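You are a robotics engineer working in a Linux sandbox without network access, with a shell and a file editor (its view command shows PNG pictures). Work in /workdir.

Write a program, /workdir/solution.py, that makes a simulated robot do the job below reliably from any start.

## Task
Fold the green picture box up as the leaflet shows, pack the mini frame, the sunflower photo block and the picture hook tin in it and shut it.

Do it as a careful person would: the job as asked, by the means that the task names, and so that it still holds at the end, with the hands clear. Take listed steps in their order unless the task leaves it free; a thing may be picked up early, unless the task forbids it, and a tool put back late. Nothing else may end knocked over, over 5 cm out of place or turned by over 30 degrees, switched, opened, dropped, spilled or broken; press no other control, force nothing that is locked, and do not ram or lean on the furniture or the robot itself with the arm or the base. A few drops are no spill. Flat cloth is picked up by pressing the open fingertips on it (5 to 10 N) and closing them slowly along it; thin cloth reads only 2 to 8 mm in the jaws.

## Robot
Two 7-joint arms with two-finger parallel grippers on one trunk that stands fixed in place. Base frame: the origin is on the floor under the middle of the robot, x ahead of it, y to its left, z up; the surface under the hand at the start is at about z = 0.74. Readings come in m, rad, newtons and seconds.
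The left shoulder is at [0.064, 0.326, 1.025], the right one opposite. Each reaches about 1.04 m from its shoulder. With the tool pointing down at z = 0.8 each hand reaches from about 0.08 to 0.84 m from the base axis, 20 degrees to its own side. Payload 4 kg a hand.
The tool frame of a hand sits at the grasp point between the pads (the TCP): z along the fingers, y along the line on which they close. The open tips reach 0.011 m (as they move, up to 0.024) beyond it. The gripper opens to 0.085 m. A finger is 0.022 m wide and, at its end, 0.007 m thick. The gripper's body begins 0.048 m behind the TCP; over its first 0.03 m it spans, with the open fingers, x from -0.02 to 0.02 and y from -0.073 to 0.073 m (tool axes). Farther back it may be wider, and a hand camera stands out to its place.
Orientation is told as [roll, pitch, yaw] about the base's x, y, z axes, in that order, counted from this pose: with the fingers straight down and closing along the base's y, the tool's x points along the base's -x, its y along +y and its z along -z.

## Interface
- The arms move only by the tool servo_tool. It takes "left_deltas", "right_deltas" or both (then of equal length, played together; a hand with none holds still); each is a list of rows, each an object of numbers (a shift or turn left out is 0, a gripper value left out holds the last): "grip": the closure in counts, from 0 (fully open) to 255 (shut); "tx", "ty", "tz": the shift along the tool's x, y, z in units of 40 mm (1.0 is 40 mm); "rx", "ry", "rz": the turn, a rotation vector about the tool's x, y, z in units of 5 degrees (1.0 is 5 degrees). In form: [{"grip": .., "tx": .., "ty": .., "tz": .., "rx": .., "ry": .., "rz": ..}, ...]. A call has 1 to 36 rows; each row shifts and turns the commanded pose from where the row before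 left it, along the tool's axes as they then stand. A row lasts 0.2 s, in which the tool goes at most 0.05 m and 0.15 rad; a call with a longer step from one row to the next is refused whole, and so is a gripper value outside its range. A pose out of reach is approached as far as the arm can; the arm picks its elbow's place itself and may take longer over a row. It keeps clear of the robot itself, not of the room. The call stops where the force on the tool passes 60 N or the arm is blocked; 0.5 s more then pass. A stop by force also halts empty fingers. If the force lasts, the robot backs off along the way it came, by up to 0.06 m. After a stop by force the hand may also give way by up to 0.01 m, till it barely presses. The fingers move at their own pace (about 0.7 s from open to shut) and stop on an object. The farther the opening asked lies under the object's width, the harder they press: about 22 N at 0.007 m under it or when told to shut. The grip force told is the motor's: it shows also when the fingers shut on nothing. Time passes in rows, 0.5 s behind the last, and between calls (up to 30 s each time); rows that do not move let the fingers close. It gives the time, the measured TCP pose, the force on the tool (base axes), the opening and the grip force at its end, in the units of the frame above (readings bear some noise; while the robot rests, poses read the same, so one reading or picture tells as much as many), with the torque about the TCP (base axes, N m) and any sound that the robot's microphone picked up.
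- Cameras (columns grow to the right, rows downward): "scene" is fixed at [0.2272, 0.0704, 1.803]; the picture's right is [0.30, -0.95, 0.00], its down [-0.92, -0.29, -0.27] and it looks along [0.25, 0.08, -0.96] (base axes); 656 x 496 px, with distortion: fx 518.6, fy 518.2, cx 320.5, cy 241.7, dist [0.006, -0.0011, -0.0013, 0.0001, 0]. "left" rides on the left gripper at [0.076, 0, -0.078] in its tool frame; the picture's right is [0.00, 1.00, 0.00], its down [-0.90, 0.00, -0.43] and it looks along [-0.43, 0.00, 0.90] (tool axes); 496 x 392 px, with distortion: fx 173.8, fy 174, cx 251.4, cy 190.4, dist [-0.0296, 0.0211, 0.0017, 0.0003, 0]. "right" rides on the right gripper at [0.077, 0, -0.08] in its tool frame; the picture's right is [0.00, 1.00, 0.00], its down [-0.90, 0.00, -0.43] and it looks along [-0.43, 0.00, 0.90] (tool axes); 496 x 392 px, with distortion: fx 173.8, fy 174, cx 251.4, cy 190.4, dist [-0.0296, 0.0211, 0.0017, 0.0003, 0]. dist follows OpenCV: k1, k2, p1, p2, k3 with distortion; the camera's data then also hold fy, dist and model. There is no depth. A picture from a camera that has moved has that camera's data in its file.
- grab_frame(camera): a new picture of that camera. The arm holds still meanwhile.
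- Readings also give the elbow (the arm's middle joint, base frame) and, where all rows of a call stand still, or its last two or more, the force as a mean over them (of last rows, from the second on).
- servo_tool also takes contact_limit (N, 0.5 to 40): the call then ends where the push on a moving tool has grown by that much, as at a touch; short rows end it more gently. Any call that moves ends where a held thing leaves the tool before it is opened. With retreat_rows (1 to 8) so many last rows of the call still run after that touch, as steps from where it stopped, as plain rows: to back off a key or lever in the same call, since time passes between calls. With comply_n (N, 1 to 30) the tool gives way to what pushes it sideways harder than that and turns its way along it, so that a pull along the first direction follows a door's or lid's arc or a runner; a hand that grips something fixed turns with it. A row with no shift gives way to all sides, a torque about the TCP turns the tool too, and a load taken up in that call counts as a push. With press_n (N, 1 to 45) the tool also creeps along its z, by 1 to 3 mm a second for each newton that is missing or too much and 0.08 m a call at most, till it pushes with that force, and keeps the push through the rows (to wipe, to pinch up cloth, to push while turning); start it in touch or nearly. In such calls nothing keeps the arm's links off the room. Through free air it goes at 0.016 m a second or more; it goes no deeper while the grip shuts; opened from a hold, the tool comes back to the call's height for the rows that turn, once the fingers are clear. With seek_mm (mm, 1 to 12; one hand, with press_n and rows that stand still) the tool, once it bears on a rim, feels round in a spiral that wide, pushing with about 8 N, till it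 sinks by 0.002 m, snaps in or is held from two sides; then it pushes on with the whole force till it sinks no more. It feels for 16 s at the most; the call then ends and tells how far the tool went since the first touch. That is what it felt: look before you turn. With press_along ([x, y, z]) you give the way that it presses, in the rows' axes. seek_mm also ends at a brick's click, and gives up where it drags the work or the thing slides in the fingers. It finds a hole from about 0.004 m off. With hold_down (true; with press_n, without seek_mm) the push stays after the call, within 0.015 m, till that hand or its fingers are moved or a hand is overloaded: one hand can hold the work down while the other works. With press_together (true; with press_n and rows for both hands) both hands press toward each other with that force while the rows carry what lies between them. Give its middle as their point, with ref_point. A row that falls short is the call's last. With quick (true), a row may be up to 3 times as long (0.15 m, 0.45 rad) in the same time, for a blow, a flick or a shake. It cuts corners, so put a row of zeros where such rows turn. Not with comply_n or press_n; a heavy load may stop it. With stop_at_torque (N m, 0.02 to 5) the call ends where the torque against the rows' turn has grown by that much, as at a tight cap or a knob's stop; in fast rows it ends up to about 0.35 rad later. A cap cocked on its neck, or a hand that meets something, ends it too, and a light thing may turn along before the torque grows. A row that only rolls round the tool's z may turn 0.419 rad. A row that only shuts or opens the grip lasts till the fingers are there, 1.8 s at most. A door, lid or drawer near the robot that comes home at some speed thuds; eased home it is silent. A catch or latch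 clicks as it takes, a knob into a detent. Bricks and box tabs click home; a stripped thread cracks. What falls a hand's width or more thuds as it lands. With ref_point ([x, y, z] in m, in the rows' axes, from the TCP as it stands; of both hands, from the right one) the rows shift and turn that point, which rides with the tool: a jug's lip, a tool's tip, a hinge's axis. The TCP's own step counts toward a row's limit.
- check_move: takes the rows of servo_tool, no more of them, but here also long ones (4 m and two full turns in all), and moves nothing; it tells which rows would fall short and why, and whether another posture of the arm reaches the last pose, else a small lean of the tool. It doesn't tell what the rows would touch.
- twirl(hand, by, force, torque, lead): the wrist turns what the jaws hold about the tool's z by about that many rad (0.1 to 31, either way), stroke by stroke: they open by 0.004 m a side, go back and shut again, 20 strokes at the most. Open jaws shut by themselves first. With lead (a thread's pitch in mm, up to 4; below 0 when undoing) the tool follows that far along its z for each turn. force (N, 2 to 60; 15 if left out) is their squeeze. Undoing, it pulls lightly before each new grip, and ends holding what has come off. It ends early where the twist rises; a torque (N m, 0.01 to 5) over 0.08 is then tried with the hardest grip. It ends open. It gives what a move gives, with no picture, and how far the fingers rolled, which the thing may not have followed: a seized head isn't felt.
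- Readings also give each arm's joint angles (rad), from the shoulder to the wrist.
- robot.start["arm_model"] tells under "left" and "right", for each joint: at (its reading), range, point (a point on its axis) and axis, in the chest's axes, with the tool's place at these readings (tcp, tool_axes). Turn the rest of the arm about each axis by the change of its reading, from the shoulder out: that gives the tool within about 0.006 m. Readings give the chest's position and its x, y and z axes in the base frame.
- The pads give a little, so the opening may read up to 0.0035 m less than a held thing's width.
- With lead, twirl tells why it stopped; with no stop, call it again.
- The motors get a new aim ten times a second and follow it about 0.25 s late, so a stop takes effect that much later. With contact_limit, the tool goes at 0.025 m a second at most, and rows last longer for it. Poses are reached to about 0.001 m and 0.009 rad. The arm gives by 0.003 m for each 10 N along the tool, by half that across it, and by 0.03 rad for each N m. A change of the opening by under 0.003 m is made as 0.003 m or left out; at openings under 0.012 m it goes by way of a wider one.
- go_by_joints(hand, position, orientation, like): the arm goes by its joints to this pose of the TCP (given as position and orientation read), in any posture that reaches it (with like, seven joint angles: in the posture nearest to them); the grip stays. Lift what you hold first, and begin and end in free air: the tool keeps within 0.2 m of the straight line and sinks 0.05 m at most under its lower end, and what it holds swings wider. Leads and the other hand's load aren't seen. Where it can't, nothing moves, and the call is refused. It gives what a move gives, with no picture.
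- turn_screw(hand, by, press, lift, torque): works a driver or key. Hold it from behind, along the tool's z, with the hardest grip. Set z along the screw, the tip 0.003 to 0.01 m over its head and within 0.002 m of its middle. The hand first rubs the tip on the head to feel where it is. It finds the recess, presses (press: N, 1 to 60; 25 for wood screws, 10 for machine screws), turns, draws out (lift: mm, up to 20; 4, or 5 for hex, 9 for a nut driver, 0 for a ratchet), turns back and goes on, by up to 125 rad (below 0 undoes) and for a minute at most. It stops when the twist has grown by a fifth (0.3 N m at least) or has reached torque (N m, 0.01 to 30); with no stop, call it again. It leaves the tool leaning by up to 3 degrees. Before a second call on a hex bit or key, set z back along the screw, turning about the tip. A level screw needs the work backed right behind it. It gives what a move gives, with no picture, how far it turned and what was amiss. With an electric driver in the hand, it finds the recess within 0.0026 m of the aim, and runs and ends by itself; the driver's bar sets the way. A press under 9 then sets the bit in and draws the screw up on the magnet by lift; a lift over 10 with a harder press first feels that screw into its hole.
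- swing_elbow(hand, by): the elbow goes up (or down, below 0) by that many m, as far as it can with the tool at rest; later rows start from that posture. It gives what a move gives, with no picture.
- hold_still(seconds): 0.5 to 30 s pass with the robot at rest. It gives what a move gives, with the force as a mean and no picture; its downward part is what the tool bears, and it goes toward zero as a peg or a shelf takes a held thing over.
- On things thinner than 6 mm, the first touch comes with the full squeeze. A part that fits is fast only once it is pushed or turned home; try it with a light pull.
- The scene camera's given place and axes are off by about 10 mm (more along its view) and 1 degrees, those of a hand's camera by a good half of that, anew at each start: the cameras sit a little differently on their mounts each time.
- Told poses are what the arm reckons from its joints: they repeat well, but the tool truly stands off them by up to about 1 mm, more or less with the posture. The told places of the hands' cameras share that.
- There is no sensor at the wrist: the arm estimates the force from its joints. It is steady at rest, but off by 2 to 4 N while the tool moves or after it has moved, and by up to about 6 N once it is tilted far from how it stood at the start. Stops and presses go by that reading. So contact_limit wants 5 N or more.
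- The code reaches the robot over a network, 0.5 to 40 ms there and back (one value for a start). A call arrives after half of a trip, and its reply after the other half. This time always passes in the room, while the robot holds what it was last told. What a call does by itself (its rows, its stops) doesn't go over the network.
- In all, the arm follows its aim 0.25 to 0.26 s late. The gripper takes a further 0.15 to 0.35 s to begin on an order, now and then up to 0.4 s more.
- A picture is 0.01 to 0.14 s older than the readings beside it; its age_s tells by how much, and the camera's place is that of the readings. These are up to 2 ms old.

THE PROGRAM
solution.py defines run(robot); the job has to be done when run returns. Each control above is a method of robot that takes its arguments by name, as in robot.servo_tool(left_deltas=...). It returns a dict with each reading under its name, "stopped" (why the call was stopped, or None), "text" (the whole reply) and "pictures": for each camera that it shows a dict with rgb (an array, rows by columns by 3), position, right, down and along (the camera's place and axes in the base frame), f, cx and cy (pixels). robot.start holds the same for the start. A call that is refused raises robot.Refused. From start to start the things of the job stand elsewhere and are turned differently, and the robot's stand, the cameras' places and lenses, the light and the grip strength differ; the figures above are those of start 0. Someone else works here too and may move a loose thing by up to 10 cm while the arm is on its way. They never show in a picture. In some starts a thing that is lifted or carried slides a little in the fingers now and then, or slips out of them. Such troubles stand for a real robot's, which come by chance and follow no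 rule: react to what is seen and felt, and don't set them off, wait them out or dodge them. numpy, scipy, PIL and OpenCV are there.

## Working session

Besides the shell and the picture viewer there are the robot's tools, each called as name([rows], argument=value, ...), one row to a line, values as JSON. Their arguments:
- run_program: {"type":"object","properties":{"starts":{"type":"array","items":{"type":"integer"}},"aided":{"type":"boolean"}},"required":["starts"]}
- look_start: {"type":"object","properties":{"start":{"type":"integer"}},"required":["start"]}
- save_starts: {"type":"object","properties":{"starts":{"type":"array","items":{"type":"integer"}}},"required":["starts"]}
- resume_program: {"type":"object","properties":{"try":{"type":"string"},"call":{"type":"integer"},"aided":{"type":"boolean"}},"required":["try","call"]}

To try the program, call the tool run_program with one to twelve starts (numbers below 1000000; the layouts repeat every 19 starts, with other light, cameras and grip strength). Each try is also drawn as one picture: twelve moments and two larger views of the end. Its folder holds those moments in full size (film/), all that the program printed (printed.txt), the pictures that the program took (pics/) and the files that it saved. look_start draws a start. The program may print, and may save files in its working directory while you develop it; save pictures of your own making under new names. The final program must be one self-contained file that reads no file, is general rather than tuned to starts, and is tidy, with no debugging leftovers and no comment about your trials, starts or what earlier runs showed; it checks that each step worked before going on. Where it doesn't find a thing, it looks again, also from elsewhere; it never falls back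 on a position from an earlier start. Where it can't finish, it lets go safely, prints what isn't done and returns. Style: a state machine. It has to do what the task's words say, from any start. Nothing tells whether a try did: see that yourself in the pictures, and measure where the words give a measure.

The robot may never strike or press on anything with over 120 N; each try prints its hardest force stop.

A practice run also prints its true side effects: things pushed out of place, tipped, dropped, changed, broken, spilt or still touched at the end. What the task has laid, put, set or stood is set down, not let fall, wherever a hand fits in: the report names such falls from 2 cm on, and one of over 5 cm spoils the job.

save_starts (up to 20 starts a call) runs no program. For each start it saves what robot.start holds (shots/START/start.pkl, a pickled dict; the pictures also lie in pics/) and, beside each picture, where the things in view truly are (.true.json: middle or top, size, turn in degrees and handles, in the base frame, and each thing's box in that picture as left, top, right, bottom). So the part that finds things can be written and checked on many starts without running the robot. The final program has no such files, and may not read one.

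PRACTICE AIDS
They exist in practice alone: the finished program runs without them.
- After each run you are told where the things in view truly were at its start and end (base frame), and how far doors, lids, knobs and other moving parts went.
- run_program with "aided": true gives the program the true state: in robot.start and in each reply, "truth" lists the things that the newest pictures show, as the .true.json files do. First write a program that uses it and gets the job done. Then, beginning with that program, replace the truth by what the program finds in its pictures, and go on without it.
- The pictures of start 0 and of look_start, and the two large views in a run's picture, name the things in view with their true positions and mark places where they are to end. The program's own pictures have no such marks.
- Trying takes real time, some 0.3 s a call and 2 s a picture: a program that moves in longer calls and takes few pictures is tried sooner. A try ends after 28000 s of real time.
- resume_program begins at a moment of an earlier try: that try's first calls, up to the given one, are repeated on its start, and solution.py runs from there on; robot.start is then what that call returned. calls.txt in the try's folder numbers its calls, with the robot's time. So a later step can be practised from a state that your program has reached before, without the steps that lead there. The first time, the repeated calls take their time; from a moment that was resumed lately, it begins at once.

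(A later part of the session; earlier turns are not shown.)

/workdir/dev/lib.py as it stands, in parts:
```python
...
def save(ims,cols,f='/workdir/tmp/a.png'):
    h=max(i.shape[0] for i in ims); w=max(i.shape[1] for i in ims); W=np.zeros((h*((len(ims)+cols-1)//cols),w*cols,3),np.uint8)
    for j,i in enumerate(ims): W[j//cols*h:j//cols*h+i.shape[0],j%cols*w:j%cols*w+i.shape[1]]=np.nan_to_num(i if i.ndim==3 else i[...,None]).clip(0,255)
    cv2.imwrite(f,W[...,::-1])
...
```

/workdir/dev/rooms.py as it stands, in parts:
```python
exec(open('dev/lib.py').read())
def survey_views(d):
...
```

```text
truly, at the start (base frame, m): green picture box middle [0.647, 0.175, 0.741], turned 17.0 degrees; mini frame middle [0.537, -0.145, 0.748], turned 138.0 degrees; green picture box inside top [0.647, 0.177, 0.743], turned 17.0 degrees; sunflower photo block middle [0.647, -0.092, 0.748], turned 87.0 degrees; picture hook tin middle [0.75, -0.118, 0.748], turned -48.0 degrees; green picture box left side middle [0.529, 0.139, 0.741], turned to 0.0 degrees (shut 90.0, open 0.0); green picture box left back ear middle [0.492, 0.261, 0.741], turned to 0.0 degrees (shut 90.0, open 0.0); green picture box back wall middle [0.609, 0.298, 0.741], turned to -0.0 degrees (shut 90.0, open 0.0); green picture box left front ear middle [0.567, 0.017, 0.741], turned to -0.0 degrees (shut 90.0, open 0.0); green picture box left lid wing middle [0.464, 0.385, 0.741], turned to 0.0 degrees (shut 90.0, open 0.0); green picture box front wall middle [0.685, 0.053, 0.741], turned to -0.0 degrees (shut 90.0, open 0.0); green picture box lid middle [0.573, 0.415, 0.741], turned to 0.0 degrees (shut 90.0, open 0.0); green picture box wall top middle [0.694, 0.024, 0.741], turned to -0.0 degrees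 (shut 90.0, open 0.0); green picture box right side middle [0.765, 0.212, 0.741], turned to 0.0 degrees (shut 90.0, open 0.0); green picture box right back ear middle [0.727, 0.334, 0.741], turned to 0.0 degrees (shut 90.0, open 0.0); green picture box inner wall middle [0.703, -0.004, 0.741], turned to 0.0 degrees (shut 90.0, open 0.0)
truly, at the end (base frame, m): green picture box wall top middle [0.613, 0.081, 0.795], turned to 89.3 degrees (shut 90.0, open 0.0); green picture box lid middle [0.592, 0.183, 0.793], turned to 91.6 degrees (shut 90.0, open 0.0); green picture box front wall middle [0.613, 0.078, 0.768], turned to 89.5 degrees (shut 90.0, open 0.0); green picture box inner wall middle [0.612, 0.085, 0.769], turned to 89.9 degrees (shut 90.0, open 0.0); green picture box lid flap middle [0.611, 0.088, 0.769], turned to 88.6 degrees (shut 90.0, open 0.0); green picture box back wall middle [0.573, 0.277, 0.768], turned to 89.6 degrees (shut 90.0, open 0.0); green picture box right front ear middle [0.679, 0.095, 0.768], turned to 89.6 degrees (shut 90.0, open 0.0); green picture box right lid wing middle [0.684, 0.198, 0.772], turned to 88.2 degrees (shut 90.0, open 0.0); green picture box left lid wing middle [0.504, 0.162, 0.772], turned to 95.3 degrees (shut 90.0, open 0.0); green picture box right side middle [0.688, 0.197, 0.768], turned to 89.4 degrees (shut 90.0, open 0.0); green picture box left side middle [0.498, 0.158, 0.768], turned to 89.5 degrees (shut 90.0, open 0.0); green picture box leaflet middle [0.987, 0.179, 0.873], turned -77.0 degrees; mantel clock middle [0.8, -0.345, 0.809], turned -90.0 degrees
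truly, parts that move: green picture box left side turns from 90 (shut) to 0 (open) degrees: 0 at the start, 0 to 145.8 on the way, 89.5 at the end; green picture box left back ear turns from 90 (shut) to 0 (open) degrees: 0 at the start, -26.5 to 155.4 on the way, 90.8 at the end; green picture box back wall turns from 90 (shut) to 0 (open) degrees: -0 at the start, -0.2 to 90.5 on the way, 89.6 at the end; green picture box left front ear turns from 90 (shut) to 0 (open) degrees: -0 at the start, -26.5 to 147 on the way, 89.6 at the end; green picture box left lid wing turns from 90 (shut) to 0 (open) degrees: 0 at the start, 0 to 161.5 on the way, 95.3 at the end; green picture box front wall turns from 90 (shut) to 0 (open) degrees: -0 at the start, -0 to 93.3 on the way, 89.5 at the end; green picture box lid turns from 90 (shut) to 0 (open) degrees: 0 at the start, -0.2 to 91.6 on the way, 91.6 at the end; green picture box wall top turns from 90 (shut) to 0 (open) degrees: -0 at the start, -0 to 93.9 on the way, 89.3 at the end
The box is folded, packed and shut.

start 120: the program ran to its end; ended at 774 s after 332 calls; force stops 0; side effects: none; picture: runs/062_start120/film.png
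truly, at the start (base frame, m): green picture box middle [0.626, 0.141, 0.741], turned 10.0 degrees; mini frame middle [0.525, -0.208, 0.748], turned -82.0 degrees; green picture box inside top [0.626, 0.142, 0.743], turned 10.0 degrees; sunflower photo block middle [0.731, -0.229, 0.748], turned -123.0 degrees; picture hook tin middle [0.502, -0.111, 0.748], turned -25.0 degrees; green picture box left back ear middle [0.483, 0.245, 0.741], turned to 0.0 degrees (shut 90.0, open 0.0); green picture box left side middle [0.505, 0.119, 0.741], turned to 0.0 degrees (shut 90.0, open 0.0); green picture box left lid wing middle [0.47, 0.372, 0.741], turned to 0.0 degrees (shut 90.0, open 0.0); green picture box left front ear middle [0.527, -0.006, 0.741], turned to -0.0 degrees (shut 90.0, open 0.0); green picture box back wall middle [0.603, 0.267, 0.741], turned to -0.0 degrees (shut 90.0, open 0.0); green picture box inner wall middle [0.659, -0.044, 0.741], turned to 0.0 degrees (shut 90.0, open 0.0); green picture box wall top middle [0.654, -0.015, 0.741], turned to -0.0 degrees (shut 90.0, open 0.0); mantel clock middle [0.75, -0.445, 0.809], turned -90.0 degrees; green picture box lid middle [0.582, 0.388, 0.741], turned to 0.0 degrees (shut 90.0, open 0.0); green picture box front wall middle [0.649, 0.014, 0.741], turned to -0.0 degrees (shut 90.0, open 0.0)
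truly, at the end (base frame, m): green picture box middle [0.53, 0.066, 0.741], turned -1.0 degrees; green picture box wall top middle [0.529, -0.033, 0.794], turned to 90.6 degrees (shut 90.0, open 0.0); green picture box lid middle [0.53, 0.073, 0.793], turned to 93.2 degrees (shut 90.0, open 0.0); green picture box front wall middle [0.529, -0.036, 0.768], turned to 89.5 degrees (shut 90.0, open 0.0); green picture box inner wall middle [0.529, -0.029, 0.768], turned to 88.7 degrees (shut 90.0, open 0.0); green picture box lid flap middle [0.529, -0.025, 0.769], turned to 86.6 degrees (shut 90.0, open 0.0); green picture box back wall middle [0.531, 0.168, 0.768], turned to 87.7 degrees (shut 90.0, open 0.0); green picture box right lid wing middle [0.621, 0.069, 0.772], turned to 92.4 degrees (shut 90.0, open 0.0); green picture box right side middle [0.627, 0.065, 0.768], turned to 89.4 degrees (shut 90.0, open 0.0); green picture box left side middle [0.433, 0.067, 0.768], turned to 89.5 degrees (shut 90.0, open 0.0); green picture box leaflet middle [0.948, 0.169, 0.873], turned -97.0 degrees; mantel clock middle [0.75, -0.445, 0.809], turned -90.0 degrees
truly, parts that move: green picture box left back ear turns from 90 (shut) to 0 (open) degrees: 0 at the start, -23.6 to 155.8 on the way, 89.5 at the end; green picture box left side turns from 90 (shut) to 0 (open) degrees: 0 at the start, 0 to 144.8 on the way, 89.5 at the end; green picture box left lid wing turns from 90 (shut) to 0 (open) degrees: 0 at the start, -0.3 to 159 on the way, 93.4 at the end; green picture box left front ear turns from 90 (shut) to 0 (open) degrees: -0 at the start, -23.7 to 144.5 on the way, 89.6 at the end; green picture box back wall turns from 90 (shut) to 0 (open) degrees: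 -0 at the start, -0.3 to 87.7 on the way, 87.7 at the end; green picture box inner wall turns from 90 (shut) to 0 (open) degrees: 0 at the start, 0 to 109.5 on the way, 88.7 at the end; green picture box wall top turns from 90 (shut) to 0 (open) degrees: -0 at the start, -0 to 97.5 on the way, 90.6 at the end; green picture box lid turns from 90 (shut) to 0 (open) degrees: 0 at the start, -0.3 to 93.2 on the way, 93.2 at the end
The box is folded, packed and shut.

start 121: the program ran to its end; ended at 778 s after 334 calls; force stops 0; side effects: none; picture: runs/062_start121/film.png
truly, at the start (base frame, m): green picture box middle [0.503, 0.269, 0.741], turned 13.0 degrees; mini frame middle [0.482, -0.156, 0.748], turned 107.0 degrees; green picture box inside top [0.503, 0.271, 0.743], turned 13.0 degrees; sunflower photo block middle [0.694, -0.084, 0.748], turned 87.0 degrees; picture hook tin middle [0.554, -0.049, 0.748], turned 126.0 degrees; green picture box left side middle [0.383, 0.241, 0.741], turned to 0.0 degrees (shut 90.0, open 0.0); green picture box front wall middle [0.532, 0.144, 0.741], turned to -0.0 degrees (shut 90.0, open 0.0); green picture box back wall middle [0.474, 0.394, 0.741], turned to -0.0 degrees (shut 90.0, open 0.0); green picture box right side middle [0.623, 0.297, 0.741], turned to 0.0 degrees (shut 90.0, open 0.0); green picture box wall top middle [0.539, 0.115, 0.741], turned to -0.0 degrees (shut 90.0, open 0.0); green picture box left front ear middle [0.412, 0.117, 0.741], turned to -0.0 degrees (shut 90.0, open 0.0); green picture box left back ear middle [0.354, 0.365, 0.741], turned to 0.0 degrees (shut 90.0, open 0.0); green picture box inner wall middle [0.546, 0.087, 0.741], turned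 to -0.0 degrees (shut 90.0, open 0.0); green picture box right front ear middle [0.652, 0.173, 0.741], turned to -0.0 degrees (shut 90.0, open 0.0); green picture box right back ear middle [0.594, 0.421, 0.741], turned to 0.0 degrees (shut 90.0, open 0.0); green picture box lid middle [0.446, 0.514, 0.741], turned to -0.0 degrees (shut 90.0, open 0.0)
truly, at the end (base frame, m): green picture box middle [0.51, 0.173, 0.741], turned -1.0 degrees; green picture box wall top middle [0.507, 0.074, 0.794], turned to 91.2 degrees (shut 90.0, open 0.0); green picture box lid middle [0.51, 0.18, 0.792], turned to 93.8 degrees (shut 90.0, open 0.0); green picture box front wall middle [0.507, 0.071, 0.768], turned to 89.5 degrees (shut 90.0, open 0.0); green picture box inner wall middle [0.507, 0.078, 0.768], turned to 88.0 degrees (shut 90.0, open 0.0); green picture box lid flap middle [0.507, 0.083, 0.767], turned to 86.0 degrees (shut 90.0, open 0.0); green picture box back wall middle [0.512, 0.276, 0.768], turned to 87.7 degrees (shut 90.0, open 0.0); green picture box right front ear middle [0.575, 0.073, 0.768], turned to 89.6 degrees (shut 90.0, open 0.0); green picture box left lid wing middle [0.418, 0.179, 0.771], turned to 91.3 degrees (shut 90.0, open 0.0); green picture box right lid wing middle [0.602, 0.175, 0.771], turned to 88.0 degrees (shut 90.0, open 0.0); green picture box right side middle [0.606, 0.171, 0.768], turned to 89.5 degrees (shut 90.0, open 0.0); green picture box left side middle [0.413, 0.175, 0.768], turned to 89.5 degrees (shut 90.0, open 0.0); green picture box leaflet middle [0.889, 0.274, 0.873], turned -76.0 degrees; mantel clock middle [0.7, -0.345, 0.809], turned -90.0 degrees
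truly, parts that move: green picture box left side turns from 90 (shut) to 0 (open) degrees: 0 at the start, 0 to 146 on the way, 89.5 at the end; green picture box front wall turns from 90 (shut) to 0 (open) degrees: -0 at the start, -0 to 93.7 on the way, 89.5 at the end; green picture box back wall turns from 90 (shut) to 0 (open) degrees: -0 at the start, -0.7 to 89 on the way, 87.7 at the end; green picture box right side turns from 90 (shut) to 0 (open) degrees: 0 at the start, 0 to 143.5 on the way, 89.5 at the end; green picture box wall top turns from 90 (shut) to 0 (open) degrees: -0 at the start, -0 to 98.3 on the way, 91.2 at the end; green picture box left front ear turns from 90 (shut) to 0 (open) degrees: -0 at the start, -27.2 to 143 on the way, 89.6 at the end; green picture box left back ear turns from 90 (shut) to 0 (open) degrees: 0 at the start, -27.2 to 159.2 on the way, 89.5 at the end; green picture box inner wall turns from 90 (shut) to 0 (open) degrees: -0 at the start, -0 to 109.1 on the way, 88 at the end
The box is folded, packed and shut.

start 122: the program ran to its end; ended at 762 s after 336 calls; force stops 0; side effects: none; picture: runs/062_start122/film.png
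truly, at the start (base frame, m): green picture box middle [0.521, 0.24, 0.741], turned 22.0 degrees; mini frame middle [0.439, -0.12, 0.748], turned -73.0 degrees; green picture box inside top [0.521, 0.242, 0.743], turned 22.0 degrees; sunflower photo block middle [0.411, -0.007, 0.748], turned -160.0 degrees; picture hook tin middle [0.679, -0.094, 0.748], turned 25.0 degrees; green picture box left side middle [0.407, 0.195, 0.741], turned to 0.0 degrees (shut 90.0, open 0.0); green picture box back wall middle [0.474, 0.359, 0.741], turned to -0.0 degrees (shut 90.0, open 0.0); green picture box left back ear middle [0.36, 0.314, 0.741], turned to 0.0 degrees (shut 90.0, open 0.0); green picture box front wall middle [0.568, 0.121, 0.741], turned to -0.0 degrees (shut 90.0, open 0.0); green picture box right side middle [0.636, 0.286, 0.741], turned to 0.0 degrees (shut 90.0, open 0.0); green picture box left front ear middle [0.454, 0.076, 0.741], turned to -0.0 degrees (shut 90.0, open 0.0); green picture box wall top middle [0.579, 0.093, 0.741], turned to -0.0 degrees (shut 90.0, open 0.0); green picture box right back ear middle [0.589, 0.404, 0.741], turned to 0.0 degrees (shut 90.0, open 0.0); green picture box inner wall middle [0.59, 0.066, 0.741], turned to -0.0 degrees (shut 90.0, open 0.0); green picture box right front ear middle [0.682, 0.167, 0.741], turned to -0.0 degrees (shut 90.0, open 0.0); green picture box lid middle [0.429, 0.474, 0.741], turned to 0.0 degrees (shut 90.0, open 0.0)
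truly, at the end (base frame, m): green picture box middle [0.492, 0.179, 0.741], turned -13.0 degrees; green picture box wall top middle [0.47, 0.083, 0.795], turned to 88.3 degrees (shut 90.0, open 0.0); green picture box lid middle [0.494, 0.184, 0.792], turned to 91.7 degrees (shut 90.0, open 0.0); green picture box front wall middle [0.469, 0.08, 0.768], turned to 89.5 degrees (shut 90.0, open 0.0); green picture box inner wall middle [0.471, 0.087, 0.769], turned to 90.9 degrees (shut 90.0, open 0.0); green picture box lid flap middle [0.472, 0.09, 0.767], turned to 88.4 degrees (shut 90.0, open 0.0); green picture box back wall middle [0.516, 0.278, 0.768], turned to 89.9 degrees (shut 90.0, open 0.0); green picture box right front ear middle [0.536, 0.068, 0.768], turned to 89.6 degrees (shut 90.0, open 0.0); green picture box right lid wing middle [0.581, 0.16, 0.771], turned to 93.3 degrees (shut 90.0, open 0.0); green picture box left lid wing middle [0.405, 0.202, 0.771], turned to 94.7 degrees (shut 90.0, open 0.0); green picture box right side middle [0.587, 0.157, 0.768], turned to 89.4 degrees (shut 90.0, open 0.0); green picture box left side middle [0.398, 0.201, 0.768], turned to 89.4 degrees (shut 90.0, open 0.0); green picture box leaflet middle [0.829, 0.242, 0.873], turned -88.0 degrees
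truly, parts that move: green picture box left side turns from 90 (shut) to 0 (open) degrees: 0 at the start, 0 to 144.7 on the way, 89.4 at the end; green picture box back wall turns from 90 (shut) to 0 (open) degrees: -0 at the start, -0.4 to 90.5 on the way, 89.9 at the end; green picture box left back ear turns from 90 (shut) to 0 (open) degrees: 0 at the start, -23.6 to 156.6 on the way, 89.6 at the end; green picture box front wall turns from 90 (shut) to 0 (open) degrees: -0 at the start, -0 to 92.8 on the way, 89.5 at the end; green picture box right side turns from 90 (shut) to 0 (open) degrees: 0 at the start, 0 to 145.6 on the way, 89.4 at the end; green picture box left front ear turns from 90 (shut) to 0 (open) degrees: -0 at the start, -23.6 to 147.9 on the way, 89.6 at the end; green picture box wall top turns from 90 (shut) to 0 (open) degrees: -0 at the start, -0 to 93.9 on the way, 88.3 at the end; green picture box right back ear turns from 90 (shut) to 0 (open) degrees: 0 at the start, -25.7 to 152.2 on the way, 89.6 at the end
The box is folded, packed and shut.
```

```bash
cd /workdir && ls runs/062_start111/pics | grep png | tail -12; cat > tmp/inside.py <<'E'
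import sys,re
exec(open('dev/lib.py').read())
ims=[]
for d in sorted(glob.glob(f'runs/{sys.argv[1]}*')):
    R=sorted(glob.glob(d+'/pics/*right.png'))
    for f in (R[-4],):
        im=np.ascontiguousarray(cv2.imread(f)[...,::-1][10:290,90:410]); cv2.putText(im,d[9:],(4,16),0,.55,(255,255,0)); ims.append(im)
save(ims,4)
E
python3 tmp/inside.py 062
```

```text
328_left.png
329_right.png
334_right.png
336_scene.png
337_left.png
338_right.png
339_scene.png
340_left.png
341_right.png
359_scene.png
360_left.png
361_right.png
```

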